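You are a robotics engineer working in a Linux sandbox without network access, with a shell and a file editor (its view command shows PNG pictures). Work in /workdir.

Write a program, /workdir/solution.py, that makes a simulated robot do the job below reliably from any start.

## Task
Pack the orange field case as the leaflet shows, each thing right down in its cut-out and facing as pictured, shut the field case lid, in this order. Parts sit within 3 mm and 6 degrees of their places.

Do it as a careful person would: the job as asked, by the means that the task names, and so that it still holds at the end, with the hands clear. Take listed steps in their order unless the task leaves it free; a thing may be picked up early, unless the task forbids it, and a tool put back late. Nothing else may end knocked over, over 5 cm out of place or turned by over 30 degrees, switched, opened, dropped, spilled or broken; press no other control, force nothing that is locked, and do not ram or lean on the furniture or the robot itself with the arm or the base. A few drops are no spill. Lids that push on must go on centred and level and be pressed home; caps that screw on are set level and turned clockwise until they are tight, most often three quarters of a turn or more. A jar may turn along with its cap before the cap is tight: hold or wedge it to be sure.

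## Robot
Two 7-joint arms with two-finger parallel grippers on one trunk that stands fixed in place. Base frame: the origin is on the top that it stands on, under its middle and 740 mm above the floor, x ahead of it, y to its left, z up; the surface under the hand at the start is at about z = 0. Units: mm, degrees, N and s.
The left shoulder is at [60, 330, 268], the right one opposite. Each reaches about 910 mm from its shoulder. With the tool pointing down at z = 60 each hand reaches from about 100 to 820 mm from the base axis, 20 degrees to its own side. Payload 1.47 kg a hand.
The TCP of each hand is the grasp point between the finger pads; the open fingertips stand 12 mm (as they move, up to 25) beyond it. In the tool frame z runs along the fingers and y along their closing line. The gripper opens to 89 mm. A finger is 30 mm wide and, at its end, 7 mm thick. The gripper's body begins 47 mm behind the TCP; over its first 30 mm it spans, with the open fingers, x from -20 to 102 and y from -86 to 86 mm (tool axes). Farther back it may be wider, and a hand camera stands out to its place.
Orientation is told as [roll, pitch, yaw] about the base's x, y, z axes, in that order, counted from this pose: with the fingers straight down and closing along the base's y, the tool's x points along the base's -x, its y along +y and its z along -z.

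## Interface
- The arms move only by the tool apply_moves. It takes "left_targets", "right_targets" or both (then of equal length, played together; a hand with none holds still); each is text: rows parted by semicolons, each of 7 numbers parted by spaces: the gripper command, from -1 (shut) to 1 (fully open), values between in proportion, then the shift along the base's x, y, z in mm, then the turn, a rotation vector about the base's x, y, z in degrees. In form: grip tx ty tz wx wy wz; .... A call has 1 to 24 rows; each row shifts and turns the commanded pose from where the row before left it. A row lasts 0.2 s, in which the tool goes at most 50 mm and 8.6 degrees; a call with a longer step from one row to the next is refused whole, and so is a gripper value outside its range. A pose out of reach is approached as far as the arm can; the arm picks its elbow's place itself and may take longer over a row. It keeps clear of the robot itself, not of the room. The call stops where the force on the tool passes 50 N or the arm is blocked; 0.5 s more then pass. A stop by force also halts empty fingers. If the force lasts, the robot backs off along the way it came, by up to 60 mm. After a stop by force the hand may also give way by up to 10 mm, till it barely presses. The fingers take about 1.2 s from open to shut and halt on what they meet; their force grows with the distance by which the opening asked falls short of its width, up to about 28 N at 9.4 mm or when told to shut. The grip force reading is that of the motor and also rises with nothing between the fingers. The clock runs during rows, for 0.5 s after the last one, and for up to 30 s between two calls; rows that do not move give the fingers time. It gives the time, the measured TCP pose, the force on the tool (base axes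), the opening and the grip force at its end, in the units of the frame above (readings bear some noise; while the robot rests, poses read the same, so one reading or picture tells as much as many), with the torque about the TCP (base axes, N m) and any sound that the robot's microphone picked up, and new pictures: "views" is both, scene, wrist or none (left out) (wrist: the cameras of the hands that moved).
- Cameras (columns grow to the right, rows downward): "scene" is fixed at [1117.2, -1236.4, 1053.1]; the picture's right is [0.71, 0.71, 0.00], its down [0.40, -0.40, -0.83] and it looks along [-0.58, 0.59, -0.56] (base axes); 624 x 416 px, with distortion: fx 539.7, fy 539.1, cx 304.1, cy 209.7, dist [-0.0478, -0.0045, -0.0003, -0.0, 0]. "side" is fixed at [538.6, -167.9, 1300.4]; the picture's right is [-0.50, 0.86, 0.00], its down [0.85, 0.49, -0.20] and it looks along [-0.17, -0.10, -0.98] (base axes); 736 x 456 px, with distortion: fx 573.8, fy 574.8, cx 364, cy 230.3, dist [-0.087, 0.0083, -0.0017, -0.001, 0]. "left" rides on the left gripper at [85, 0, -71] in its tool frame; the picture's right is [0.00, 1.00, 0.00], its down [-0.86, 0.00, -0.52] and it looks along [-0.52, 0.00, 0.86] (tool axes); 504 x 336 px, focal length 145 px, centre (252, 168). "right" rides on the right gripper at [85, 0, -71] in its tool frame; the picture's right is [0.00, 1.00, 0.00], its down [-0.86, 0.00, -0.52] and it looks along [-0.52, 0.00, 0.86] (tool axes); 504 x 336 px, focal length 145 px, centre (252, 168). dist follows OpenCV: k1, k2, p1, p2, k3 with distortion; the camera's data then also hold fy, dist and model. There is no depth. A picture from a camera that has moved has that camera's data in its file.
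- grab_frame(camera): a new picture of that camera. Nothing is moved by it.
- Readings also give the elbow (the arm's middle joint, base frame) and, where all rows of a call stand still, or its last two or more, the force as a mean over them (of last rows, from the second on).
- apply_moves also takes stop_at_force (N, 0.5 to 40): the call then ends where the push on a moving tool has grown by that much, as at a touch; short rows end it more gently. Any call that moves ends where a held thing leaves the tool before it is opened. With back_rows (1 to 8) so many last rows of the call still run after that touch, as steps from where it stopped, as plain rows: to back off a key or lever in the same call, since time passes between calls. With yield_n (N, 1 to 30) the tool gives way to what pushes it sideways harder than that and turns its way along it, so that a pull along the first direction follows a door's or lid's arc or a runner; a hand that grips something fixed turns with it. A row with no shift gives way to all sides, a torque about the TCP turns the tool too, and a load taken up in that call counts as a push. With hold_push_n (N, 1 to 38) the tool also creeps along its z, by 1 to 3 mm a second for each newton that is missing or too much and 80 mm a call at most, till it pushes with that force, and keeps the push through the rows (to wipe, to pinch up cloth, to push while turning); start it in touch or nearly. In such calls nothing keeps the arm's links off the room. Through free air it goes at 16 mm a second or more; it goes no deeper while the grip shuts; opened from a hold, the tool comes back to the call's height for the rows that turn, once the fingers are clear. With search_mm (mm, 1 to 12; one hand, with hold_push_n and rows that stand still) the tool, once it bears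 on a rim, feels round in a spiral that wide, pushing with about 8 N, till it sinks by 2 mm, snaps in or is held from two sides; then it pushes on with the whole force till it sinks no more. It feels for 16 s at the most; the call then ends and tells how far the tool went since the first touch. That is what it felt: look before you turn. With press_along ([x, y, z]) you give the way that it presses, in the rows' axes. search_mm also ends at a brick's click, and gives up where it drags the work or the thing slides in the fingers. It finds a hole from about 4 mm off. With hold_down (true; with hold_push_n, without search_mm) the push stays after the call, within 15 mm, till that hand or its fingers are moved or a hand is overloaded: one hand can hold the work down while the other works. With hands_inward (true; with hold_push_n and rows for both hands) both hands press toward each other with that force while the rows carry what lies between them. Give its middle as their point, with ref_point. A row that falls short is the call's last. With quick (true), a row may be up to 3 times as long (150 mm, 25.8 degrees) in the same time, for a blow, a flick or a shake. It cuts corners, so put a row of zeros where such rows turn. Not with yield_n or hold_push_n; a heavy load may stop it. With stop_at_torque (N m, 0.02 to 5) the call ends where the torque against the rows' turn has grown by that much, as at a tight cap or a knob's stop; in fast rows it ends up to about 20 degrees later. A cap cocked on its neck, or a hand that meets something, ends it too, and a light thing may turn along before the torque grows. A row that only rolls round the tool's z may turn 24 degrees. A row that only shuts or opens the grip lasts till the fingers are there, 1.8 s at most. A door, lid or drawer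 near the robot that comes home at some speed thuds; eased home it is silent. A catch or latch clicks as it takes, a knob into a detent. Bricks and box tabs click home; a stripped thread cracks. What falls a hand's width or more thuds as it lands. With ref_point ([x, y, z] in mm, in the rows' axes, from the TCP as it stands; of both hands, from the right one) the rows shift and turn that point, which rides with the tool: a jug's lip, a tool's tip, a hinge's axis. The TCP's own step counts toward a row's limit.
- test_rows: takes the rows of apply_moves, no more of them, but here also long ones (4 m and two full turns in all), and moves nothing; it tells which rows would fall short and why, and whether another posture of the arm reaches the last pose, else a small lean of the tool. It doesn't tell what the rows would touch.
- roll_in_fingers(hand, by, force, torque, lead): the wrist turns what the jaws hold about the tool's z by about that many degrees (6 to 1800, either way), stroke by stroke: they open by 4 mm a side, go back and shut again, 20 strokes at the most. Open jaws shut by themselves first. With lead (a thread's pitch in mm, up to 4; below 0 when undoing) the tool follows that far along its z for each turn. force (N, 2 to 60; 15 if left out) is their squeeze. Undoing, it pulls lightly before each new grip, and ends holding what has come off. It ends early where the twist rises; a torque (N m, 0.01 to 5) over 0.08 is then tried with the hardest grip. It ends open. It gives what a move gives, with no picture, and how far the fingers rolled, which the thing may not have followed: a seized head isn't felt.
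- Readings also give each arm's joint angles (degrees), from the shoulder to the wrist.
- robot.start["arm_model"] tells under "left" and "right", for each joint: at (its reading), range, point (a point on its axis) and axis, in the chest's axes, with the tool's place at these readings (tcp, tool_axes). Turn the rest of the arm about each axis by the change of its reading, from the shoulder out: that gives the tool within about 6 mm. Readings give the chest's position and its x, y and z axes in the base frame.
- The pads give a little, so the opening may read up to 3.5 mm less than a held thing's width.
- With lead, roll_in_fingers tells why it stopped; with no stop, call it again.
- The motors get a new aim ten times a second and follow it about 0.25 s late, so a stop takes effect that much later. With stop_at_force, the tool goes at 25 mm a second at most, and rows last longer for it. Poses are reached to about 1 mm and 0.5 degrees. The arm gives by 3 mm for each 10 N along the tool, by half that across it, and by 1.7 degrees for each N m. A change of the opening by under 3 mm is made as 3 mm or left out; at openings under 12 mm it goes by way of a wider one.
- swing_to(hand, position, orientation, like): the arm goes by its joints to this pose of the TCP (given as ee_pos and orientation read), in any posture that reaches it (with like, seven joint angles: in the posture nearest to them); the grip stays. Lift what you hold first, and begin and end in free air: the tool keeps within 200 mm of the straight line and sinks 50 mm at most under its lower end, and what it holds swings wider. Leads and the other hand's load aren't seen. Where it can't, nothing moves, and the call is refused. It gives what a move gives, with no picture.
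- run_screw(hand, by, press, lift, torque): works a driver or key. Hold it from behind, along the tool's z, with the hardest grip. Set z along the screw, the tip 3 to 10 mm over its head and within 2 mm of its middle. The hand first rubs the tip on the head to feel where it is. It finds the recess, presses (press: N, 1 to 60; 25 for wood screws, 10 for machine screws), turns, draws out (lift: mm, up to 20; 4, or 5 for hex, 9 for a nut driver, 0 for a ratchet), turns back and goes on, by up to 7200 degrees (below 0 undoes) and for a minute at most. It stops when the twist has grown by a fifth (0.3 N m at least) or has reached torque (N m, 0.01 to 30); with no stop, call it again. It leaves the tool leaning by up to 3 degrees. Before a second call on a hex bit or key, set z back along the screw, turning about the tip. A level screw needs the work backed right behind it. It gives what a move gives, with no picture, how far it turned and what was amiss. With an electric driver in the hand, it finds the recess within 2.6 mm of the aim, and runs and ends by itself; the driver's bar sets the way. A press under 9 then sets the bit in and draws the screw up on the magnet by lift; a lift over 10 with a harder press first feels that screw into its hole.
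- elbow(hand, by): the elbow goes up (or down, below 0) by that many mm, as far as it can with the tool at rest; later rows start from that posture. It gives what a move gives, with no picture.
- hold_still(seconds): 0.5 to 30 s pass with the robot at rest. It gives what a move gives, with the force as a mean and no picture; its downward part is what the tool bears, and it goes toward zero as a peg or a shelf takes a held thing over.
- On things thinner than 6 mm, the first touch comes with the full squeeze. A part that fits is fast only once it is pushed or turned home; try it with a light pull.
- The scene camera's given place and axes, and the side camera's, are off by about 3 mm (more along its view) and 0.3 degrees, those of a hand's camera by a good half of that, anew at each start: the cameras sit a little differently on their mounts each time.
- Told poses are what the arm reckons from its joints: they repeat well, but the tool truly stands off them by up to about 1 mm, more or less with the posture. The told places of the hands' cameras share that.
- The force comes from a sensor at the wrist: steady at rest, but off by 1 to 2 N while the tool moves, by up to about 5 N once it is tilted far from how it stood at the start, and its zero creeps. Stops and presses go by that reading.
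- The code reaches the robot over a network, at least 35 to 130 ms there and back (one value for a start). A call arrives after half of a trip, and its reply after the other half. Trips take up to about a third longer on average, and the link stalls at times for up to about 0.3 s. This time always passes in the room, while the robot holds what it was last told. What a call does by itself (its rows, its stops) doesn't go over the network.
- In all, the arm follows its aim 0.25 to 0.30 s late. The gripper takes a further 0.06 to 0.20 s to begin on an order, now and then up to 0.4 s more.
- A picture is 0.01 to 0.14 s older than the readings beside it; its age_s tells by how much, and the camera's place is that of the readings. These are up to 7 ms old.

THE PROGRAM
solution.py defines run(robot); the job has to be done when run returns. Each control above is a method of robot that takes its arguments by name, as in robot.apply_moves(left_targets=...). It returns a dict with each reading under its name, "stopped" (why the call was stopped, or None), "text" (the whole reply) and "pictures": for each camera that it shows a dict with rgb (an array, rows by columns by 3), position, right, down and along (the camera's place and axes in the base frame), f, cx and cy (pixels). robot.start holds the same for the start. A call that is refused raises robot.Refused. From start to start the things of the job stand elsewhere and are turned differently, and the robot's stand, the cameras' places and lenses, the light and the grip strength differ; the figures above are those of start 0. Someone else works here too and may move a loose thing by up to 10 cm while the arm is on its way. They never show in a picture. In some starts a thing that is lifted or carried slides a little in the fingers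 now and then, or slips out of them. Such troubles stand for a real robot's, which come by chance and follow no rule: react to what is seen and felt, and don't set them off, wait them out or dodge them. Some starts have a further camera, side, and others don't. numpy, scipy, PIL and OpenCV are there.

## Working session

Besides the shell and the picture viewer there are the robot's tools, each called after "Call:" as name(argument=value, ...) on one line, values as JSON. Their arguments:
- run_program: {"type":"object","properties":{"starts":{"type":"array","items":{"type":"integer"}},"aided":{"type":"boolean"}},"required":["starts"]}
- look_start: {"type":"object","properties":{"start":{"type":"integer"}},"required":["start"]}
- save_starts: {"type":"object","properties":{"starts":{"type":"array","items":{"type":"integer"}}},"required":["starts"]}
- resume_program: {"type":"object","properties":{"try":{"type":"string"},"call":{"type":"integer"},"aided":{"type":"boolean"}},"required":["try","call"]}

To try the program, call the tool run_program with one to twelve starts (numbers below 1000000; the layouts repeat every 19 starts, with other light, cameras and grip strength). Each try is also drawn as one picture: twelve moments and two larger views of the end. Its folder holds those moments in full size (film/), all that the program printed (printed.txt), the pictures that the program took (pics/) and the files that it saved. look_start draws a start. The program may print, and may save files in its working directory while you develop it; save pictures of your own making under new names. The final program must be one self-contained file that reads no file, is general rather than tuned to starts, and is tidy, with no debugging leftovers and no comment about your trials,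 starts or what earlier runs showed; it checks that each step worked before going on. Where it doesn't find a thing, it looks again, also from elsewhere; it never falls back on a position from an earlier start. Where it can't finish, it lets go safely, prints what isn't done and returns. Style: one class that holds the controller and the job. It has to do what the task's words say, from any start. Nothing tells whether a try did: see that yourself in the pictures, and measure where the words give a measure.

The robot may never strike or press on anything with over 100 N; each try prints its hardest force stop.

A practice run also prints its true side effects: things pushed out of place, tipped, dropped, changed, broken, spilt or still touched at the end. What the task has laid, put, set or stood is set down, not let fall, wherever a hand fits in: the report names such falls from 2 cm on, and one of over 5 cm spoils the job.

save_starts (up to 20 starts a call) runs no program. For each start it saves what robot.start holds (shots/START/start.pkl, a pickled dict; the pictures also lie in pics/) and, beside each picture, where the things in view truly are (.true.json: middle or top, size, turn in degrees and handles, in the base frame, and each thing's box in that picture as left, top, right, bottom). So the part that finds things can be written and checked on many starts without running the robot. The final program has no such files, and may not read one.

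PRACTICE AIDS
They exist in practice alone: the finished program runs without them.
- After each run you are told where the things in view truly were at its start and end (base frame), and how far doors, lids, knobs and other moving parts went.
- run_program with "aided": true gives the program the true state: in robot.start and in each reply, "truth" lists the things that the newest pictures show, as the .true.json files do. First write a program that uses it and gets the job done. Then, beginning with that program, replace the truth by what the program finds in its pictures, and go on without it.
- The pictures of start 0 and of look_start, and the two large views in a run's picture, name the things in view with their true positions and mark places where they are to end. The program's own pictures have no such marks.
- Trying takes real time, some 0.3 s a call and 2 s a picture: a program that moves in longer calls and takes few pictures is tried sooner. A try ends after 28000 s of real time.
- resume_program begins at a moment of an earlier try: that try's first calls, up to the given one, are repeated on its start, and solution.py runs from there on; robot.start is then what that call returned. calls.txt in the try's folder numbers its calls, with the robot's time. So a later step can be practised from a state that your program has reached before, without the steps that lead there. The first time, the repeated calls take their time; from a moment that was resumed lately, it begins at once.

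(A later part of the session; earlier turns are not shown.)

View /workdir/runs/016_start5/film.png

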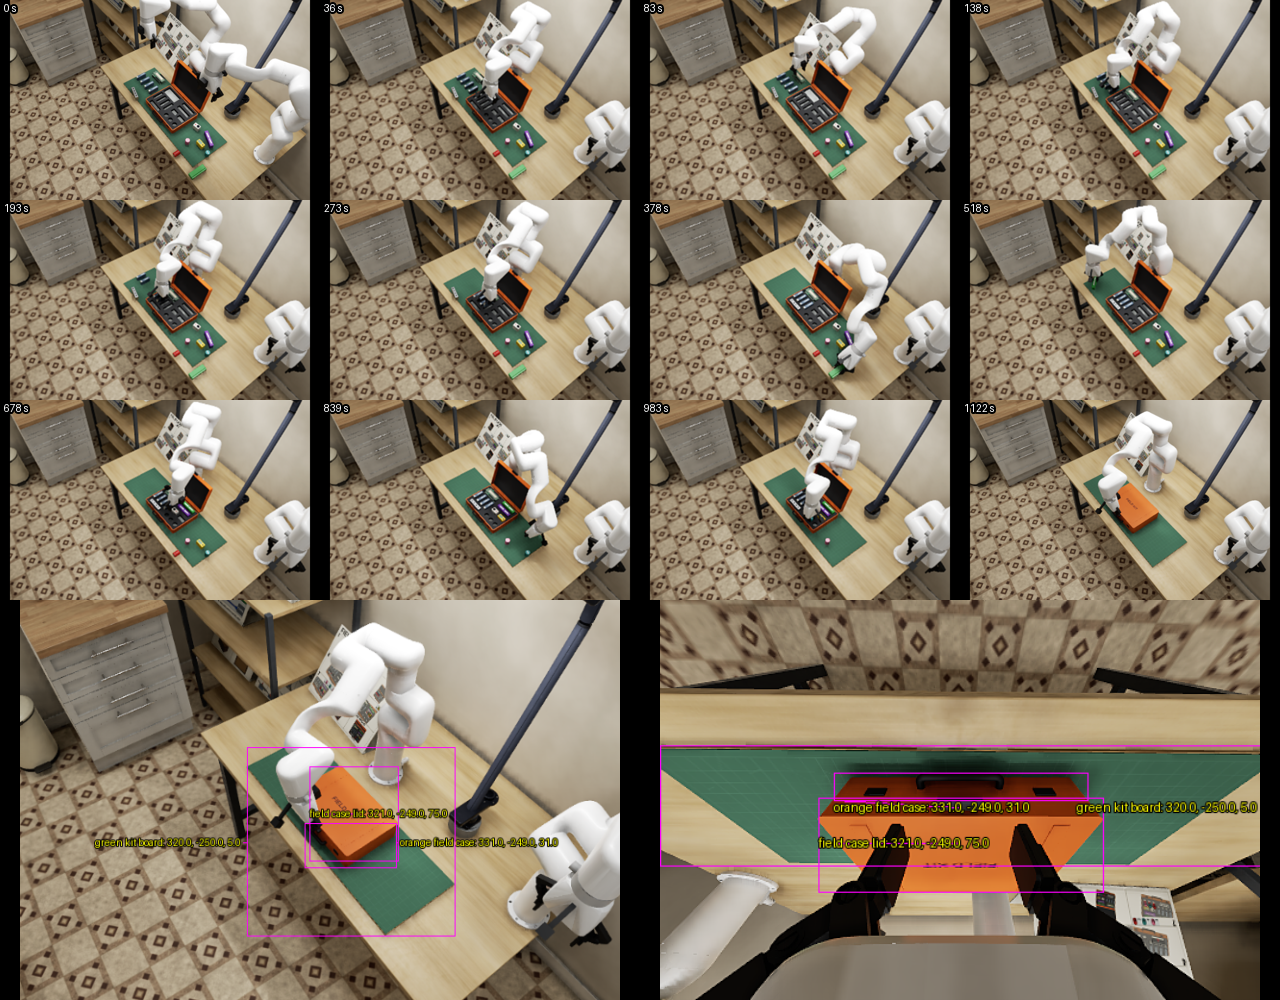

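```bash
cd /workdir; wc -l src/*; cat src/1_head.py src/2_models.py
```

```text
  178 src/1_head.py
  114 src/2_models.py
  371 src/3_see.py
  172 src/4_move.py
  107 src/5_look.py
  108 src/6_plan.py
  289 src/7_job.py
   67 src/8_debug.py
    4 src/9_tail.py
 1410 total
"""Packs the field case as its leaflet shows and shuts the lid.

Everything is measured with the right hand's camera. Poses are 4 x 4 matrices in the base frame, in mm
and degrees. A thing's own frame has z up and x toward its front; the case's frame lies on the table
under its middle, with x toward the handle.
"""
from types import SimpleNamespace as Record

import cv2
import numpy as np
from scipy.optimize import least_squares
from scipy.spatial.transform import Rotation

# Heights above the table, and the case's dimensions.
BOARD, FLOOR, FOAM, RIM = 9., 31., 51., 53.
TRAY, HINGE, LID_OPEN, TAB, PLAY = (202.4, 292.4), (-108., 0., 53.), 102., 48., 1.6

# The leaflet, in its order: thing, its cut-out in the case's frame, the way it faces.
LEAFLET = [('drone', -63, -76, -90),
           ('pack', 15, -126, 0), ('pack', 15, -88, 0), ('pack', 15, -50, 0), ('pack', 15, -12, 0),
           ('hub', 81, -70, -90),
           ('green box', -80, 76, -90), ('purple box', -40, 76, -90),
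           ('camera', 8, 46, -90), ('checker', 8, 110, -90),
           ('red pot', 66, 34, 0), ('teal pot', 66, 77, 0), ('pink pot', 66, 120, 0)]

# Colours, in light and in shade: hue and its spread, least and most saturation, least and most brightness.
COLOURS = {'mat': [(144, 14, .22, .65, .08, .55)], 'wood': [(37, 5, .27, .55, .2, 1)], 'orange': [(19, 6, .62, 1, .15, 1)],
           'black': [(0, 180, 0, .4, 0, .27)], 'white': [(0, 180, 0, .1, .42, 1), (40, 10, 0, .17, .6, 1)],
           'grey': [(55, 30, 0, .24, .22, .45)], 'olive': [(120, 22, .1, .21, .3, .85)], 'blue': [(214, 16, .14, .6, .08, 1)], 'green': [(120, 7, .38, .9, .15, .9)],
           'purple': [(274, 14, .22, .8, .1, 1)], 'yellow': [(49, 5, .5, 1, .25, 1)], 'teal': [(178, 10, .25, .9, .12, .9)],
           'red': [(2, 5, .4, 1, .5, 1), (4, 6, .76, 1, .1, .5)], 'pink': [(336, 12, .15, .6, .25, 1), (356, 10, .35, .64, .15, .45)]}

# Things: size, how well their colour holds on their walls, and the patches on their tops, the flat top itself
# first (colour, x, y, z, length, width, turn; a turn of None is a disc).
PROPELLER = [('white', 21.05, 1, 18.7, 32.7, 7.4, 4), ('white', -21.05, -1, 18.7, 32.7, 7.4, 4), ('white', 0, 0, 18.6, 5.4, 5.4, None)]
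THINGS = {
    'drone': ((120, 55, 38), 0, [('olive', -2.8, 0, 13.5, 109.5, 32, 0), ('black', -17.9, 20.9, 15.7, 51.5, 9, 0),
                                 ('black', -17.9, -20.9, 15.7, 51.5, 9, 0), ('white', -8.1, 0, 17.8, 75.2, 17.3, 0)]),
    'pack': ((74, 19, 35), .5, [('blue', .4, 0, 16.7, 73.6, 18, 0), ('text', -13, 0, 17.5, 34, 7, 0), ('white', 32.6, 0, 17.6, 9.1, 11.9, 0)]),
    'hub': ((96, 22, 36), 0, [('white', 0, 0, 17.1, 93.9, 20, 0)] + [('black', x, 0, 18, 11.6, 4.7, 0) for x in (-33, -11, 11, 33)]),
    'camera': ((44, 28, 41), 0, [('white', 0, 0, 15.6, 43.6, 27.7, 0), ('black', 8.9, 0, 18.8, 18, 18, None), ('red', -12.1, 0, 17.9, 6.4, 6.4, None)]),
    'checker': ((52, 26, 36), .5, [('yellow', 0, 0, 16.8, 51.7, 25.7, 0), ('black', -17, 0, 18.4, 7.4, 7.4, None), ('olive', 7, 0, 18, 30, 16, 0)]),
    **{colour + ' box': ((104, 22, 37), .5, [(colour, 0, 0, 17.9, 103, 21.2, 0)] + PROPELLER) for colour in ('green', 'purple')},
    **{colour + ' pot': ((28, 28, 38), .5, [(colour, 0, 0, 18.4, 27.4, 27.4, None), ('text', 0, 0, 19, 18, 6, 0)]) for colour in ('red', 'teal', 'pink')}}

# Where the hands wait, and the places (x, y and height in the board's frame) from which the table is searched.
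PARKED = {'left': (300, 420, 420), 'right': (480, -300, 400)}
CASE_VIEWS = [(10, 0, 200, 180), (20, 40, 120, 260), (20, -40, 120, 100), (-20, 0, 110, 180)]
PACKED_VIEWS = [(20, -70, 130, 180), (20, 70, 130, 180), (-10, -40, 130, 100), (-10, 40, 130, 260)]
TABLE_VIEWS = [(90, -150), (90, -380), (-60, -400), (-50, -270), (20, 0), (90, 110), (60, 330), (-70, 400), (-60, 270)]

# Ways to come at a thing, the plainest first: the spare opening, and a roll that leans the hand away from what is near.
APPROACHES = [(12, 0), (6, 0), (8, -9), (8, 9), (11, -20), (11, 20)]

# Offsets along and across the fingers' pads that are tried when a thing meets the rim of its cut-out.
POKES = [(0, 0), (0, 0), (1.3, 0), (-1.3, 0), (0, 1.3), (0, -1.3), (2.6, 0), (-2.6, 0)]

# Holds on the lid's tab, while the lid leans back and from there on: the tool's lean, and where on the pads the tab lies.
TAB_HIGH, TAB_LOW = (20, 5, 15), (12, 7, 7)

DOWN = np.diag([-1., 1., -1.])
PADS = (0, 0, 17)


def turn(*vector):
    return Rotation.from_rotvec(np.array(vector, float), degrees=True).as_matrix()


def frame(position=(0, 0, 0), axes=np.eye(3)):
    pose = np.eye(4)
    pose[:3, :3], pose[:3, 3] = axes, position
    return pose


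def nudge(change):
    """Poses from rows of a shift and a rotation vector."""
    change = np.asarray(change, float)
    pose = np.tile(np.eye(4), change.shape[:-1] + (1, 1))
    axes = Rotation.from_rotvec(change[..., 3:].reshape(-1, 3), degrees=True).as_matrix()
    pose[..., :3, :3], pose[..., :3, 3] = axes.reshape(change.shape[:-1] + (3, 3)), change[..., :3]
    return pose


def moved(pose, change):
    """The pose shifted along, and turned on the spot about, the base's axes."""
    step = nudge(change)
    result = step @ pose
    result[..., :3, 3] = pose[..., :3, 3] + step[..., :3, 3]
    return result


def difference(pose, origin):
    """The change that moves origin to pose."""
    twist = Rotation.from_matrix(pose[:3, :3] @ origin[:3, :3].T).as_rotvec(degrees=True)
    return np.r_[pose[:3, 3] - origin[:3, 3], twist]


def tool_pose(position, angles=(0, 0, 180)):
    return frame(position, Rotation.from_euler('xyz', angles, degrees=True).as_matrix() @ DOWN)


def tool_angles(pose):
    return Rotation.from_matrix(pose[:3, :3] @ DOWN).as_euler('xyz', degrees=True)


def aim(pose, vectors):
    return np.asarray(vectors) @ np.swapaxes(pose[..., :3, :3], -1, -2)


def carry(pose, points):
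    return aim(pose, points) + pose[..., None, :3, 3]


def lattice(xs, ys, zs):
    return np.stack(np.meshgrid(xs, ys, zs, indexing='ij'), -1).reshape(-1, 3).astype(float)


def unit(vectors):
    return vectors / (np.linalg.norm(vectors, axis=-1, keepdims=True) + 1e-12)


def about(pivot, change):
    """The change, given in the pivot's frame, as seen from outside."""
    return pivot @ nudge(change) @ np.linalg.inv(pivot)


def raised(pose, height):
    return frame((0, 0, height)) @ pose


def drawn_back(tool, distance):
    return tool @ frame((0, 0, -distance))


def fingertip(opening):
    """How far the fingertips stand beyond the TCP."""
    return np.sqrt(55 ** 2 - (opening / 2 - 9) ** 2) - 30


def outline(length, width, disc, step, corner):
    """Points on the border of a rectangle or disc, with their outward directions."""
    if disc:
        angles = np.linspace(0, 2 * np.pi, max(8, int(np.pi * length / step)), endpoint=False)
        normals = np.c_[np.cos(angles), np.sin(angles), 0 * angles]
        return normals * length / 2, normals
    points, normals = [], []
    for normal in np.array([(1., 0, 0), (-1, 0, 0), (0, 1, 0), (0, -1, 0)]):
        out, along = (length, width) if normal[0] else (width, length)
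        reach = max(along / 2 - corner, along / 6)
        for place in np.linspace(-reach, reach, max(2, int(along / step))):
            points.append(normal * out / 2 + place * np.cross(normal, (0, 0, 1)))
            normals.append(normal)
    return np.array(points), np.array(normals)


def sample(image, pixels, mode=cv2.INTER_LINEAR):
    flat = pixels.reshape(-1, 2).astype(np.float32)
    values = cv2.remap(image, np.resize(flat, (len(flat) // 1024 + 1, 1024, 2)), None, mode)
    return values.reshape(-1, *image.shape[2:])[:len(flat)].reshape(pixels.shape[:-1] + image.shape[2:])


class Setback(Exception):
    """A step did not work out."""


class Packer:
    def __init__(self, robot):
        self.robot = robot
        self.now = dict(robot.start)
        self.arms = robot.start['arm_model']
        self.random = np.random.default_rng(0)
        self.opening = {'left': 89., 'right': 89.}
        self.mount, self.white = np.eye(4), np.ones(3, np.float32)
        self.case = self.board = None
        self.things = [Record(kind=kind, pose=None, slot=None, tried=[]) for kind, *_ in LEAFLET]
        self.held = None
        self.models = {kind: self.model(kind) for kind in THINGS}

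    # ---- What the things and the case look like

    def model(self, kind):
        size, walls, marks = THINGS[kind]
        model = Record(half=np.divide(size, 2), colour=marks[0][0], walls=walls, marks=marks, round=kind.endswith('pot'))
        self.add_skin(model)
        self.add_top(model)
        self.add_grasps(model)
        flips = [turn(0, 0, 0), turn(180, 0, 0)]
        model.lookalikes = [flip @ turn(0, 0, yaw) for flip in flips for yaw in (range(0, 180, 30) if model.round else (0, 180))]
        two_ways = kind == 'hub' or kind.endswith('box')
        model.equals = [turn(0, 0, yaw) for yaw in (range(0, 360, 15) if model.round else (0, 180) if two_ways else (0,))]
        lying = [(0, 90, 0)] if model.round else [(90, 0, 0), (-90, 0, 0), (0, 90, 0), (0, -90, 0)]
        model.rests = [turn(*vector) for vector in [(0, 0, 0)] + lying]
        return model

    def add_skin(self, model):
        """Points all over the thing, with their normals, areas and colours."""
        size, parts = 2 * model.half, []
        step = np.sqrt(size @ np.roll(size, 1) / 300)
        for normal in np.r_[np.eye(3), -np.eye(3)]:
            counts = np.where(normal, 1, np.ceil(size / step / (.6 if normal[2] > 0 else 1))).astype(int)
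            face = lattice(*[(np.arange(n) + .5) * 2 / n - 1 for n in counts]) + normal
            face += self.random.uniform(-.5, .5, face.shape) / counts * (normal == 0)
            area, outward = np.prod(np.where(normal, 1, size / counts)), np.tile(normal, (len(face), 1))
            if model.round and normal[2]:
                face, outward = (part[np.hypot(*face[:, :2].T) < 1] for part in (face, outward))
            elif model.round:
                outward = unit(face * (1, 1, 0))
                face[:, :2], area = outward[:, :2], area * np.pi / 4
            parts.append((face * model.half, outward, np.full(len(face), area)))
        model.points, model.normals, model.areas = (np.concatenate(part) for part in zip(*parts))
        model.points[:, 2] = np.minimum(model.points[:, 2], model.marks[0][3])
        model.palette = list(dict.fromkeys(mark[0] for mark in model.marks))
        model.colours = np.zeros(len(model.points), int)
        known = model.normals[:, 2] <= 0
        for mark in model.marks:
            on_mark = (model.normals[:, 2] > 0) & self.covers(mark, model.points)
            known[on_mark], model.colours[on_mark], model.points[on_mark, 2] = True, model.palette.index(mark[0]), mark[3]
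        model.areas *= known

    def add_top(self, model):
        """The outlines on the thing's top, and its pattern of light and dark marks."""
        parts = []
        for k, (colour, x, y, z, length, width, angle) in enumerate(model.marks):
            if colour != 'text':
                points, normals = outline(length, width, angle is None, 3, 2.5)
                pose = frame((x, y, z), turn(0, 0, angle or 0))
                parts.append((carry(pose, points), aim(pose, normals), np.full(len(points), min(k, 1))))
        model.edges = [np.concatenate(part) for part in zip(*parts)]
        xs, ys = (np.arange(-half, half + 1) for half in np.ceil(model.half[:2] * (.85 if model.round else 1)))
        model.face = lattice(xs, ys, [model.marks[-1][3]]).reshape(len(xs), len(ys), 3)
        pattern = sum(self.covers(mark, model.face) * (-1. if mark[0] in ('black', 'red') else 1.) for mark in model.marks[1:])
        model.pattern = cv2.GaussianBlur(np.float32(pattern), (0, 0), 1)[3:-3, 3:-3]

    def add_grasps(self, model):
        """Tool poses in the thing's frame: square to a face or slanting over an edge, in the middle or near an end."""
        grasps, half = [], model.half
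        for across in [1] if model.round else np.flatnonzero(half < 38):
            plane = np.delete(np.eye(3), across, 0)
            lengthwise = plane[(plane @ half).argmax()]
            for angle in np.add.outer((0, 90, 180, 270), (0, 20, 38, 52, 70)).ravel():
                out = np.round((np.cos(np.radians(angle)), np.sin(np.radians(angle))), 9) @ plane
                depth, reach = abs(out) @ half, lengthwise @ half - 18
                tip = np.sign(out) * np.maximum(13.5 - half, 0) if angle % 90 else out * (depth - np.clip(2 * depth - 23, 12, 18))
                for shift in (0, -reach, reach) if reach > 12 and abs(out @ lengthwise) < .9 else (0,):
                    for closing in np.outer((1, -1), np.eye(3)[across]):
                        tool = frame(tip + shift * lengthwise + out * fingertip(2 * half[across]), np.c_[np.cross(out, closing), closing, -out])
                        if self.gaps(carry(tool, self.body_points()), [(np.eye(4), half)]).min() > 6:
                            grasps.append((tool, 2 * half[across], abs(shift) / 20 + (0, 0, 2)[across] + 2 * (half[across] > 30),
                                           out[2] == 1 and shift == 0 and half[across] < 30))
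        model.grasps, model.widths, model.dislike, model.inserting = (np.array(part) for part in zip(*grasps))

    @staticmethod
    def covers(mark, points):
        _, x, y, _, length, width, angle = mark
        local = abs((points - (x, y, 0)) @ turn(0, 0, angle or 0))[..., :2] / (length / 2, width / 2)
        return np.linalg.norm(local, 2 if angle is None else np.inf, axis=-1) < 1

    def place(self, slot):
        """The pose of the thing that sits in this cut-out."""
        kind, x, y, yaw = LEAFLET[slot]
        return self.case @ frame((x, y, FLOOR + self.models[kind].half[2]), turn(0, 0, yaw))

    def case_edges(self):
        """The tray's inner rim and the rims of the cut-outs, each point with its cut-out's number or -1."""
        points, normals = outline(*TRAY, False, 5, 12)
        parts = [(points + (0, 0, RIM), normals, np.full(len(points), -1))]
        for slot, (kind, x, y, yaw) in enumerate(LEAFLET):
            model = self.models[kind]
            points, normals = outline(*(2 * model.half[:2] + PLAY), model.round, 5, 4)
            pose = frame((x, y, FOAM), turn(0, 0, yaw))
            parts.append((carry(pose, points), aim(pose, normals), np.full(len(points), slot)))
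        return [np.concatenate(part) for part in zip(*parts)]

    def case_solids(self):
        """Boxes (pose, half size) for the body, the handle and the hollow lid with its tab."""
        lid = self.case @ frame(HINGE, turn(0, -LID_OPEN, 0))
        body = [((0, 0, FOAM / 2), (105, 150, FOAM / 2)), ((117, 0, 24), (12, 56, 12))]
        tray = [((108, 0, 27.5), (105, 150, 4.5)), ((211, 0, 16), (2, 150, 16)), ((5, 0, 16), (2, 150, 16)),
                ((108, 148, 16), (105, 2, 16)), ((108, -148, 16), (105, 2, 16)), ((221, 0, 16), (8, 25, 4))]
        return [(base @ frame(middle), np.array(half, float)) for base, boxes in ((self.case, body), (lid, tray)) for middle, half in boxes]

    def room_solids(self):
        """The robot's bases and pole, the wall behind them, and the space in which the leaflet leans."""
        bases = [(frame((60, y, 130)), np.array((62., 62, 130))) for y in (-330, 330)]
        return bases + [(frame((30, 0, 300)), np.array((45., 45, 300))), (self.board @ frame((-670, 0, 400)), np.array((100., 900, 400))),
                        (self.board @ frame((-330, -385, 90), turn(0, -29, 0)), np.array((83., 245, 170)))]

    def thing_solids(self, but=(), margin=0.):
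        but = [*but, self.held and self.held.thing]
        return [(thing.pose, self.models[thing.kind].half + margin) for thing in self.things
                if thing.pose is not None and not any(thing is other for other in but)]
```

```bash
cd /workdir; cat src/3_see.py
```

```text
    # ---- Pictures

    def make_view(self, picture, tool, opening):
        left, _, right = np.linalg.svd(np.c_[picture['right'], picture['down'], picture['along']])
        view = Record(rgb=picture['rgb'].astype(np.float32), camera=frame(picture['position'], left @ right), tool=tool,
                      focal=picture['f'], centre=np.array([picture['cx'], picture['cy']]) - .5, opening=opening, shares=None, kind=None)
        self.mask_gripper(view)
        return view

    def mask_gripper(self, view):
        tip, half = fingertip(view.opening), view.opening / 2
        view.free = np.zeros(view.rgb.shape[:2], np.float32)
        view.free[2:round(view.centre[1] + .7 * view.focal), 2:-2] = 1
        finger = np.r_[lattice([-16, 16], [half - .5, half + 9], [tip + 1, tip - 35]), lattice([-16, 16], [half + 20], [tip - 30]),
                       lattice([-17, 17], [half, half + 44], [-50])]
        for side in (-1, 1):
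            hull = cv2.convexHull(self.project(view, carry(view.tool, finger * (1, side, 1))).astype(np.float32))
            cv2.fillConvexPoly(view.free, np.round(hull).astype(np.int32), 0)
        view.free = cv2.erode(view.free, np.ones((3, 3)))

    def eye(self, view):
        return (view.camera @ self.mount)[:3, 3]

    def project(self, view, points, mount=None):
        camera = view.camera @ (self.mount if mount is None else mount)
        local = (points - camera[:3, 3]) @ camera[:3, :3]
        pixels = view.centre + view.focal * local[..., :2] / np.maximum(local[..., 2:], 1e-3)
        return np.clip(pixels, 0, np.subtract(view.free.shape[::-1], 1))

    def visible(self, view, points, solids):
        """Which points the picture shows, past the gripper and the solids."""
        eye = self.eye(view)
        clear = sample(view.free, self.project(view, points)) > .99
        for pose, half in solids:
            start, way = (eye - pose[:3, 3]) @ pose[:3, :3], (points[clear] - eye) @ pose[:3, :3] + 1e-9
            near, far = (-half * np.sign(way) - start) / way, (half * np.sign(way) - start) / way
            clear[clear] = np.maximum(near.max(-1), 0) > np.minimum(far.min(-1), 1)
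        return clear

    def classify(self, view):
        """For each colour, the chance that a pixel is of it."""
        rgb = cv2.GaussianBlur(view.rgb, (0, 0), .6) / self.white / 255
        hue, saturation, value = np.moveaxis(cv2.cvtColor(rgb, cv2.COLOR_RGB2HSV), -1, 0)
        hue_noise, saturation_noise = 2.5 + .4 / (saturation * value + .005), .02 + .008 / (value + .02)

        def likelihood(middle, spread, pale, rich, dark, bright):
            misfit = (np.maximum(abs((hue - middle + 180) % 360 - 180) - spread, 0) / hue_noise) ** 2
            misfit += ((saturation - np.clip(saturation, pale, rich)) / saturation_noise) ** 2
            misfit += ((np.minimum(value, 1) - np.clip(value, dark, bright)) / .05) ** 2
            return (1 + misfit / 4) ** -3

        likelihoods = {name: np.max([likelihood(*shade) for shade in shades], 0) for name, shades in COLOURS.items()}
        total = sum(likelihoods.values()) + .1
        return {name: np.float16(np.minimum(part / total / .8, 1)) for name, part in likelihoods.items()}

    def evidence(self, view, kind):
        """How much each pixel speaks for each colour of the thing, and last for its walls: one map below the other."""
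        if view.kind != kind:
            view.shares = view.shares or self.classify(view)
            model = self.models[kind]
            body = walls = np.float32(view.shares[model.colour])
            if model.colour == 'white':
                walls = np.minimum(body + view.shares['grey'], 1)
                self.blank_floors(view, kind, [body, walls])
            text = cv2.morphologyEx(body, cv2.MORPH_CLOSE, np.ones((11, 11)))
            maps = [body] + [text if name == 'text' else np.maximum(view.shares[name], .85 * body) for name in model.palette[1:]]
            maps = 1.6 * np.float32(maps + [walls]) - .6
            maps[-1] *= np.where(maps[-1] > 0, .6 + .8 * model.walls, .05 + model.walls)
            view.kind, view.evidence = kind, np.concatenate(maps * view.free)
        return view.evidence

    def blank_floors(self, view, kind, images):
        """Takes the pale floors of the other things' cut-outs out of the reckoning."""
        floors = np.zeros(view.free.shape, np.uint8)
        for slot, (other, *_) in enumerate(LEAFLET):
            if other != kind:
                half = self.models[other].half
                corners = carry(self.place(slot), lattice([-half[0], half[0]], [-half[1], half[1]], [FOAM - FLOOR - half[2]]))
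                cv2.fillConvexPoly(floors, cv2.convexHull(np.int32(self.project(view, corners).round())), 1)
        for image in images:
            image[floors > 0] = np.minimum(image[floors > 0], .375)

    def edge_matches(self, view, image, points, normals, reach, signed=False):
        """The strongest edge across each outline point: its pixel, the way across it and its strength."""
        pixels = self.project(view, points)
        way = unit(self.project(view, points + normals[1]) - pixels)[:, ::-1] * (1, -1)
        way *= np.sign(((self.project(view, points + normals[0]) - pixels) * way).sum(1))[:, None]
        steps = np.arange(-reach - 1.5, reach + 1.6, .5)
        line, aside = pixels[:, None] + way[:, None] * steps[:, None], (way[:, ::-1] * (1, -1))[:, None]
        profile = sum(sample(image, line + k * aside, cv2.INTER_CUBIC) for k in (-1, 0, 1)) / 3
        slope = profile[:, 4:] - profile[:, :-4]
        slope = slope if signed else np.linalg.norm(slope, axis=-1)
        before, here, after, steps = slope[:, :-2], slope[:, 1:-1], slope[:, 2:], steps[3:-3]
        crests = here * (here >= before) * (here >= after)
        best = np.arange(len(points)), (crests * np.exp(-.125 * (steps / reach) ** 2)).argmax(1)
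        shift = .25 * (before - after)[best] / np.minimum((before - 2 * here + after)[best], -1e-6)
        return pixels + way * (steps[best[1]] + np.clip(shift, -.25, .25))[:, None], way, crests[best]

    # ---- Finding the case

    def spot_case(self, view):
        """Searches the picture for a grey tray with an orange rim; gives the score and the pose."""
        cell, reach = 3., np.arange(-62, 63)
        columns = np.arange(-700, 300, cell)
        ground = lattice(np.arange(60, 800, cell), columns, [FOAM]).reshape(-1, len(columns), 3)
        pixels = self.project(view, ground)
        rgb, free = sample(view.rgb, pixels), sample(view.free, pixels)
        red, green, _ = np.moveaxis(rgb + 4, -1, 0)
        orange = cv2.GaussianBlur(np.clip(3 * (red - green) / (red + green) - .45, 0, .5) * free, (0, 0), 1)
        grey = np.clip(1.5 - 5 * np.ptp(rgb, axis=-1) / (rgb.max(-1) + 60), 0, 1) * free
        best = -1, None
        for yaw in range(-44, 45, 2):
            local = abs(lattice(reach, reach, [0]) @ turn(0, 0, yaw) * cell)[:, :2].reshape(len(reach), -1, 2)
            edge = (local - np.divide(TRAY, 2)).max(-1)
            ring, inside, outside = (np.float32(mask / mask.sum()) for mask in (abs(edge - 2.5) < 2.5, edge < -4, abs(edge - 15) < 6))
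            score = 3 * cv2.filter2D(orange, -1, ring - inside) + cv2.filter2D(grey, -1, inside - outside)
            index = np.unravel_index(score.argmax(), score.shape)
            if score[index] > best[0]:
                best = score[index], frame((*ground[index][:2], 0), turn(0, 0, yaw))
        return best

    def rim_matches(self, view, reach):
        local, normals, slots = self.case_edges()
        points, out = carry(self.case, local), aim(self.case, normals)
        directions, tray = (out, np.cross(out, (0, 0, 1))), slots < 0
        orange = self.edge_matches(view, view.rgb[..., 0] - .5 * view.rgb[..., 1], points, directions, reach, True)
        bright = self.edge_matches(view, view.rgb.mean(-1), points, directions, reach, True)
        seen, way = np.where(tray[:, None], orange[0], bright[0]), orange[1]
        wall, breadth = (((self.project(view, points + step) - self.project(view, points)) * way).sum(1)
                         for step in ((0, 0, FLOOR - FOAM), 5 * out))
        solids = self.thing_solids(margin=3) + self.case_solids()[2:]
        if self.held:
            solids.append((view.tool @ self.held.pose, self.models[self.held.thing.kind].half + 5))
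        shown = self.visible(view, points + (0, 0, .5), solids) & (breadth > 1.2)
        usable = np.where(tray, orange[2] > 15, (bright[2] > 7) & (wall < -3.5) & (reach < 3.5)) & shown
        return local[usable], seen[usable], way[usable], tray[usable], shown[tray].sum()

    def fit_case(self, views, reaches, calibrate=False):
        """Fits the case to its rims, and with it the camera's mount if asked; gives the share of the tray's rim that fits."""
        def misfits(x):
            case = self.case @ nudge([x[0], x[1], 0, 0, 0, x[2]])
            mount = self.mount @ nudge(x[5:11]) if calibrate else self.mount
            shifts = x[11:].reshape(-1, 3) if calibrate else np.zeros(len(views))
            rows = [((self.project(view, carry(case, local) + shift, mount) - seen) * way).sum(1) + np.where(tray, x[3], x[4])
                    for view, shift, (local, seen, way, tray, _) in zip(views, shifts, matches)]
            return np.concatenate(rows + [x[:3] * .01, x[3:5] * 2, x[5:11] * .05, x[11:] * 1.5])

        for reach in reaches:
            matches = [self.rim_matches(view, reach) for view in views]
            fit = least_squares(misfits, np.zeros(11 + 3 * len(views) if calibrate else 5), loss='soft_l1', f_scale=reach / 8, max_nfev=15)
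            self.case = self.case @ nudge([*fit.x[:2], 0, 0, 0, fit.x[2]])
            if calibrate:
                self.mount = self.mount @ nudge(fit.x[5:11])
        tray = np.concatenate([match[3] for match in matches])
        return (abs(fit.fun[:len(tray)][tray]) < .5).sum() / max(sum(match[4] for match in matches), 20)

    def balance_white(self, views):
        """Takes the grey floor of the drone's cut-out for white."""
        floor = carry(self.place(0), lattice(np.linspace(-40, 40, 9), np.linspace(-20, 8, 5), [-19]))
        rgb = np.concatenate([sample(view.rgb, self.project(view, floor))[self.visible(view, floor, [])] for view in views])
        rgb = rgb[rgb[:, 1] >= np.median(rgb[:, 1])] + 1
        self.white = np.clip(np.median(rgb / rgb[:, 1:2], 0), .85, 1.15).astype(np.float32)
        for view in views:
            view.shares = view.kind = None

    # ---- Finding the things

    def match(self, kind, poses, views, solids, thin=1, walls=1.):
        """How well the pictures bear out poses (groups by members): the evidence and the most that it could be."""
        model = self.models[kind]
        points, normals, areas, colours = (a[::thin] for a in (model.points, model.normals, model.areas, model.colours))
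        upward = poses[:, 0, 2, :3] @ normals.T > .5
        areas, colours = areas * np.where(upward, 1, walls), np.where(upward, colours, len(model.palette))
        evidence, most = np.zeros((2,) + poses.shape[:2])
        for view in views:
            eyes = ((self.eye(view) - poses[..., :3, 3])[..., None, :] @ poses[..., :3, :3])[..., 0, :]
            shown = (((eyes[:, :1] - points) * normals).sum(-1) > -15) & self.visible(view, carry(poses[:, 0], points), solids)
            used = shown.any(0)
            if used.any():
                facing = np.maximum(eyes @ normals[used].T - (points * normals)[used].sum(1), 0)
                squared = (eyes ** 2).sum(-1)[..., None] - 2 * eyes @ points[used].T + (points[used] ** 2).sum(1)
                weights = (shown * areas)[:, None, used] * facing / (squared * np.sqrt(squared))
                pixels = self.project(view, carry(poses, points[used]))
                pixels[..., 1] += colours[:, None, used] * len(view.free)
                evidence += (weights * sample(self.evidence(view, kind), pixels)).sum(-1)
                most += weights.sum(-1)
        return evidence, most

    def climb(self, kind, poses, views, solids, spread, rounds, axes=np.eye(3)):
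        """Improves the poses by random search, dropping the poorer ones round by round, and gives the best."""
        for k in range(rounds):
            members = int(np.clip(500 / len(poses), 20, 120))
            changes = self.random.normal(size=(len(poses), members, 6)) * np.multiply(spread, .75 ** k) @ np.kron(np.eye(2), axes.T)
            changes[:, 0] = 0
            scores = self.match(kind, moved(poses[:, None], changes), views, solids, 3 if len(poses) > 5 else 1)[0]
            elite = np.argsort(-scores)[:, :members // 10]
            poses = moved(poses, np.take_along_axis(changes, elite[..., None], 1).mean(1))
            if k and len(poses) > 1:
                scores = self.match(kind, poses[:, None], views, solids)[0][:, 0]
                poses = poses[np.argsort(-scores)[:int(.6 * len(poses))]]
        return poses[0]

    def agreement(self, kind, pose, views, solids):
        """The share of the thing's visible skin that has the right colour, and that skin's mean area in a picture (mm2)."""
        evidence, most = (value.item() for value in self.match(kind, pose[None, None], views, solids, walls=0))
        nearness = sum(1 / ((self.eye(view) - pose[:3, 3]) ** 2).sum() for view in views)
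        return (evidence / max(most, 1e-9) + .6) / 1.6, most / max(nearness, 1e-9)

    def height(self, kind, pose):
        """From the thing's middle down to its lowest point."""
        model, up = self.models[kind], abs(pose[..., 2, :3])
        if model.round:
            return model.half[0] * np.hypot(up[..., 0], up[..., 1]) + model.half[2] * up[..., 2]
        return up @ model.half

    def ground(self, points):
        """The height of what lies under each point: foam, board or table."""
        tops = (self.case, (105, 150)), (self.board, (140, 390))
        return np.select([(abs((points - pose[:3, 3]) @ pose[:3, :2]) < half).all(-1) for pose, half in tops], [FOAM, BOARD])

    def resting_poses(self, kind, place):
        model = self.models[kind]
        poses = np.array([frame(place, turn(0, 0, yaw) @ axes) for k, axes in enumerate(model.rests) if k in (0, 1, 3)
                          for yaw in range(0, 360 // len(model.equals) if k == 0 else 180, 20)])
        poses[:, 2, 3] = self.ground(place) + self.height(kind, poses)
        return poses

    def seeds(self, kind, views, around, radius):
        """Yields the places where the thing's colour shows from all sides, the likeliest first."""
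        model, cell = self.models[kind], 5.
        xs, ys = (np.arange(max(middle - radius, low), min(middle + radius, high), cell)
                  for middle, low, high in zip(around, self.board[:2, 3] - (230, 520), self.board[:2, 3] + (215, 520)))
        points = lattice(xs, ys, [15] if model.walls else np.unique(2 * model.half)).reshape(len(xs), len(ys), -1, 3)
        points[..., 2] += self.ground(points)
        votes, weights = np.zeros((2,) + points.shape[:-1], np.float32)
        for view in views:
            image = cv2.morphologyEx(self.evidence(view, kind)[:len(view.free)], cv2.MORPH_CLOSE, np.ones((7, 7)))
            weight = self.visible(view, points, self.case_solids()[:3]) * 200 ** 2 / ((points - self.eye(view)) ** 2).sum(-1)
            votes += weight * (sample(image, self.project(view, points)) + .6)
            weights += weight
        near, wide = (cv2.GaussianBlur(votes / (weights + .4), (0, 0), sigma).reshape(votes.shape) for sigma in (1.4, 8))
        votes = near - wide * (0 if model.walls else 1.5)
        votes[(self.gaps(points, self.thing_solids()) < 6) | (self.gaps(points, self.room_solids()) < 12)] = 0
        while votes.max() > .2:
            place = points[np.unravel_index(votes.argmax(), votes.shape)]
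            votes[np.linalg.norm(points[..., :2] - place[:2], axis=-1) < 25 + .3 * model.half[0]] = 0
            yield place

    def halo(self, kind, pose, views):
        """The share of the thing's colour in what lies around it."""
        corners, inside, around = carry(pose, lattice(*[(-half - 1, half + 1) for half in self.models[kind].half])), 0., 1e-9
        for view in views:
            hull = cv2.convexHull(np.float32(self.project(view, corners)))[:, 0]
            border = np.concatenate([np.linspace(a, b, int(np.linalg.norm(b - a) / 2) + 1, False) for a, b in zip(hull, np.roll(hull, 1, 0))])
            pixels = np.clip(border + 3 * unit(border - hull.mean(0)), 0, np.subtract(view.free.shape[::-1], 1))
            inside += (sample(self.evidence(view, kind), pixels) > .1).sum()
            around += sample(view.free, pixels).sum()
        return inside / around

    def occluders(self, place, but=(), margin=2.):
        return [solid for solid in self.case_solids() + self.thing_solids(but, margin) if self.gaps(place, [solid]) < 130]

    def search(self, kind, views, around, radius):
        """The best pose for a thing of this kind that isn't known yet, or None."""
        model, best = self.models[kind], (20, None)
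        self.dbg = []
        for _, seed in zip(range(5), self.seeds(kind, views, around, radius)):
            solids = self.occluders(seed, margin=4)
            near = sorted((view for view in views if self.visible(view, seed[None], self.case_solids())[0]),
                          key=lambda view: np.linalg.norm(self.eye(view) - seed))[:4]
            pose = self.climb(kind, self.resting_poses(kind, seed), near, solids, (.3 * model.half[0] + 3,) * 2 + (3, 4, 4, 9), 10)
            share, area = self.agreement(kind, pose, near, solids)
            share -= 1.5 * self.halo(kind, pose, near) if model.colour == 'white' else 0
            self.dbg.append((kind, seed, share, area, pose))
            if (share - .55) * area > best[0]:
                best = (share - .55) * area, pose
            if share > .72 and model.colour != 'white':
                break
        return best[1]

    def mark_score(self, kind, pose, views, solids):
        """Above zero if the marks show where the pose has them, below if they are missing, zero if that side isn't seen."""
        model, score = self.models[kind], 0.
        face, pattern = carry(pose, model.face), model.pattern - model.pattern.mean()
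        for view in views:
            slant = unit(self.eye(view) - face.mean((0, 1))) @ pose[:3, 2]
            if slant > .25 and self.visible(view, face[3:-3:3, 3:-3:3], solids).mean() > .75:
                patch = np.log(sample(view.rgb, self.project(view, face)).min(-1) + 10)
                likeness = cv2.matchTemplate(patch, pattern, cv2.TM_CCOEFF_NORMED)
                contrast = cv2.matchTemplate(patch, pattern, cv2.TM_CCORR) / (pattern ** 2).sum()
                score += min(2 * slant - .3, 1) * (np.minimum(likeness, contrast / .3).max() - .4)
        return score

    def fit_top(self, kind, pose, views, solids, freedom, pivot=None):
        """Fits the outlines on the thing's top, changing the pose in its own frame, or the pivot's, as freely as told.

        Gives the pose and the share of the outlines that fit."""
        local, normals, marked = self.models[kind].edges
        pivot = pose if pivot is None else pivot

        def misfits(x):
            changed = about(pivot, x[:6] * freedom) @ pose
            rows = [((self.project(view, carry(changed, local[used])) - seen) * way).sum(1) + x[6 + marked[used]]
                    for view, (used, seen, way, _) in zip(views, matches)]
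            return np.concatenate(rows + [x[:6] * .3, x[6:] * 2])

        for reach in (2.5, 1.5):
            points, out, matches = carry(pose, local), aim(pose, normals), []
            for view in views:
                seen, way, strength = self.edge_matches(view, view.rgb, points, (out, np.cross(out, pose[:3, 2])), reach)
                shown = self.visible(view, points, solids) & (unit(self.eye(view) - points) @ pose[:3, 2] > .3)
                used = shown & (strength > 25)
                matches.append((used, seen[used], way[used], shown.sum()))
            fit = least_squares(misfits, np.zeros(8), loss='soft_l1', f_scale=reach / 8, max_nfev=15)
            pose = about(pivot, fit.x[:6] * freedom) @ pose
        self.dbg_fit = fit, matches
        return pose, (abs(fit.fun[:-8]) < .7).sum() / max(sum(match[3] for match in matches), 12)

    def levelled(self, kind, pose):
        """The same pose resting flat on the table, the board, the foam or a cut-out's floor; None if it leans."""
        model, up = self.models[kind], pose[2, :3]
        axis = unit(up * (1, 1, 0)) if model.round and abs(up[2]) < .7 else np.eye(3)[abs(up).argmax()] * np.sign(up)
        lean = np.cross(pose[:3, :3] @ axis, (0, 0, 1))
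        flat = moved(pose, [0, 0, 0, *np.degrees(np.arcsin(np.linalg.norm(lean))) * unit(lean)])
        levels = np.array([0, BOARD, FLOOR, FOAM]) + self.height(kind, flat)
        flat[2, 3] = levels[abs(levels - pose[2, 3]).argmin()]
        change, ground = difference(flat, pose), self.ground(carry(flat, .9 * model.points))
        even = np.ptp(ground) == 0 and ground[0] < FOAM
        return flat if abs(change[2]) < 4.5 and np.linalg.norm(change[3:]) < (15 if even else 10 if model.round else 4.5) else None

    def fit_flat(self, kind, pose, views, solids):
        """Fits a pose that keeps its height and its lean."""
        pose = self.climb(kind, pose[None], views, solids, (1.5, 1.5, 0, 0, 0, 2.5), 6)
        return self.fit_top(kind, pose, views, solids, (3, 3, 0, 0, 0, 3))[0] if pose[2, 2] > .9 else pose

    def measure(self, thing, views):
        """Settles the thing's pose from near pictures; tells whether it is there and whether the way it faces is certain."""
        kind, model, solids = thing.kind, self.models[thing.kind], self.occluders(thing.pose[:3, 3], [thing])
        pose = self.climb(kind, np.r_[[thing.pose] * 4, self.resting_poses(kind, thing.pose[:3, 3])], views, solids, (4, 4, 3, 5, 5, 7), 12)
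        poses = [pose @ frame((0, 0, (model.marks[-1][3] - model.half[2]) * (axes[2, 2] < 0)), axes) for axes in model.lookalikes]
        scores = [self.mark_score(kind, pose, views, solids) for pose in poses]
        pose = poses[np.argmax(scores)]
        rivals = [score for other, score in zip(poses, scores)
                  if other[:3, 2] @ pose[:3, 2] < 0 or (pose[2, 2] > .7 and not self.same_way(kind, pose, other, 60))]
        pose = self.climb(kind, pose[None], views, solids, (1.5, 1.5, 1.5, 2.5, 2.5, 2.5), 6)
        if pose[2, 2] > .7 and not model.round:
            pose = self.fit_top(kind, pose, views, solids, 3)[0]
        self.dbg_free = pose
        flat = self.levelled(kind, pose)
        if flat is not None:
            pose = self.fit_flat(kind, flat, views, solids)
        share, area = self.agreement(kind, pose, views, solids)
        self.dbg = share, area, max(scores) - max(rivals), flat is not None, max(scores)
        if share < .55 or area < 100:
            return False, False
        thing.pose = pose
        return True, max(scores) - max(rivals) > .2

    def same_way(self, kind, pose, other, degrees):
        return any(np.linalg.norm(difference(pose @ frame(axes=axes), other)[3:]) < degrees for axes in self.models[kind].equals)

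    @staticmethod
    def gaps(points, solids, most=150.):
        """The distance from each point to the nearest solid, below zero inside one."""
        gap = np.full(points.shape[:-1], most)
        for pose, half in solids:
            near = (abs(points - pose[:3, 3]) < abs(pose[:3, :3]) @ half + most).all(-1)
            beyond = abs((points[near] - pose[:3, 3]) @ pose[:3, :3]) - half
            gap[near] = np.minimum(gap[near], np.linalg.norm(np.maximum(beyond, 0), axis=-1) + np.minimum(beyond.max(-1), 0))
        return gap
```

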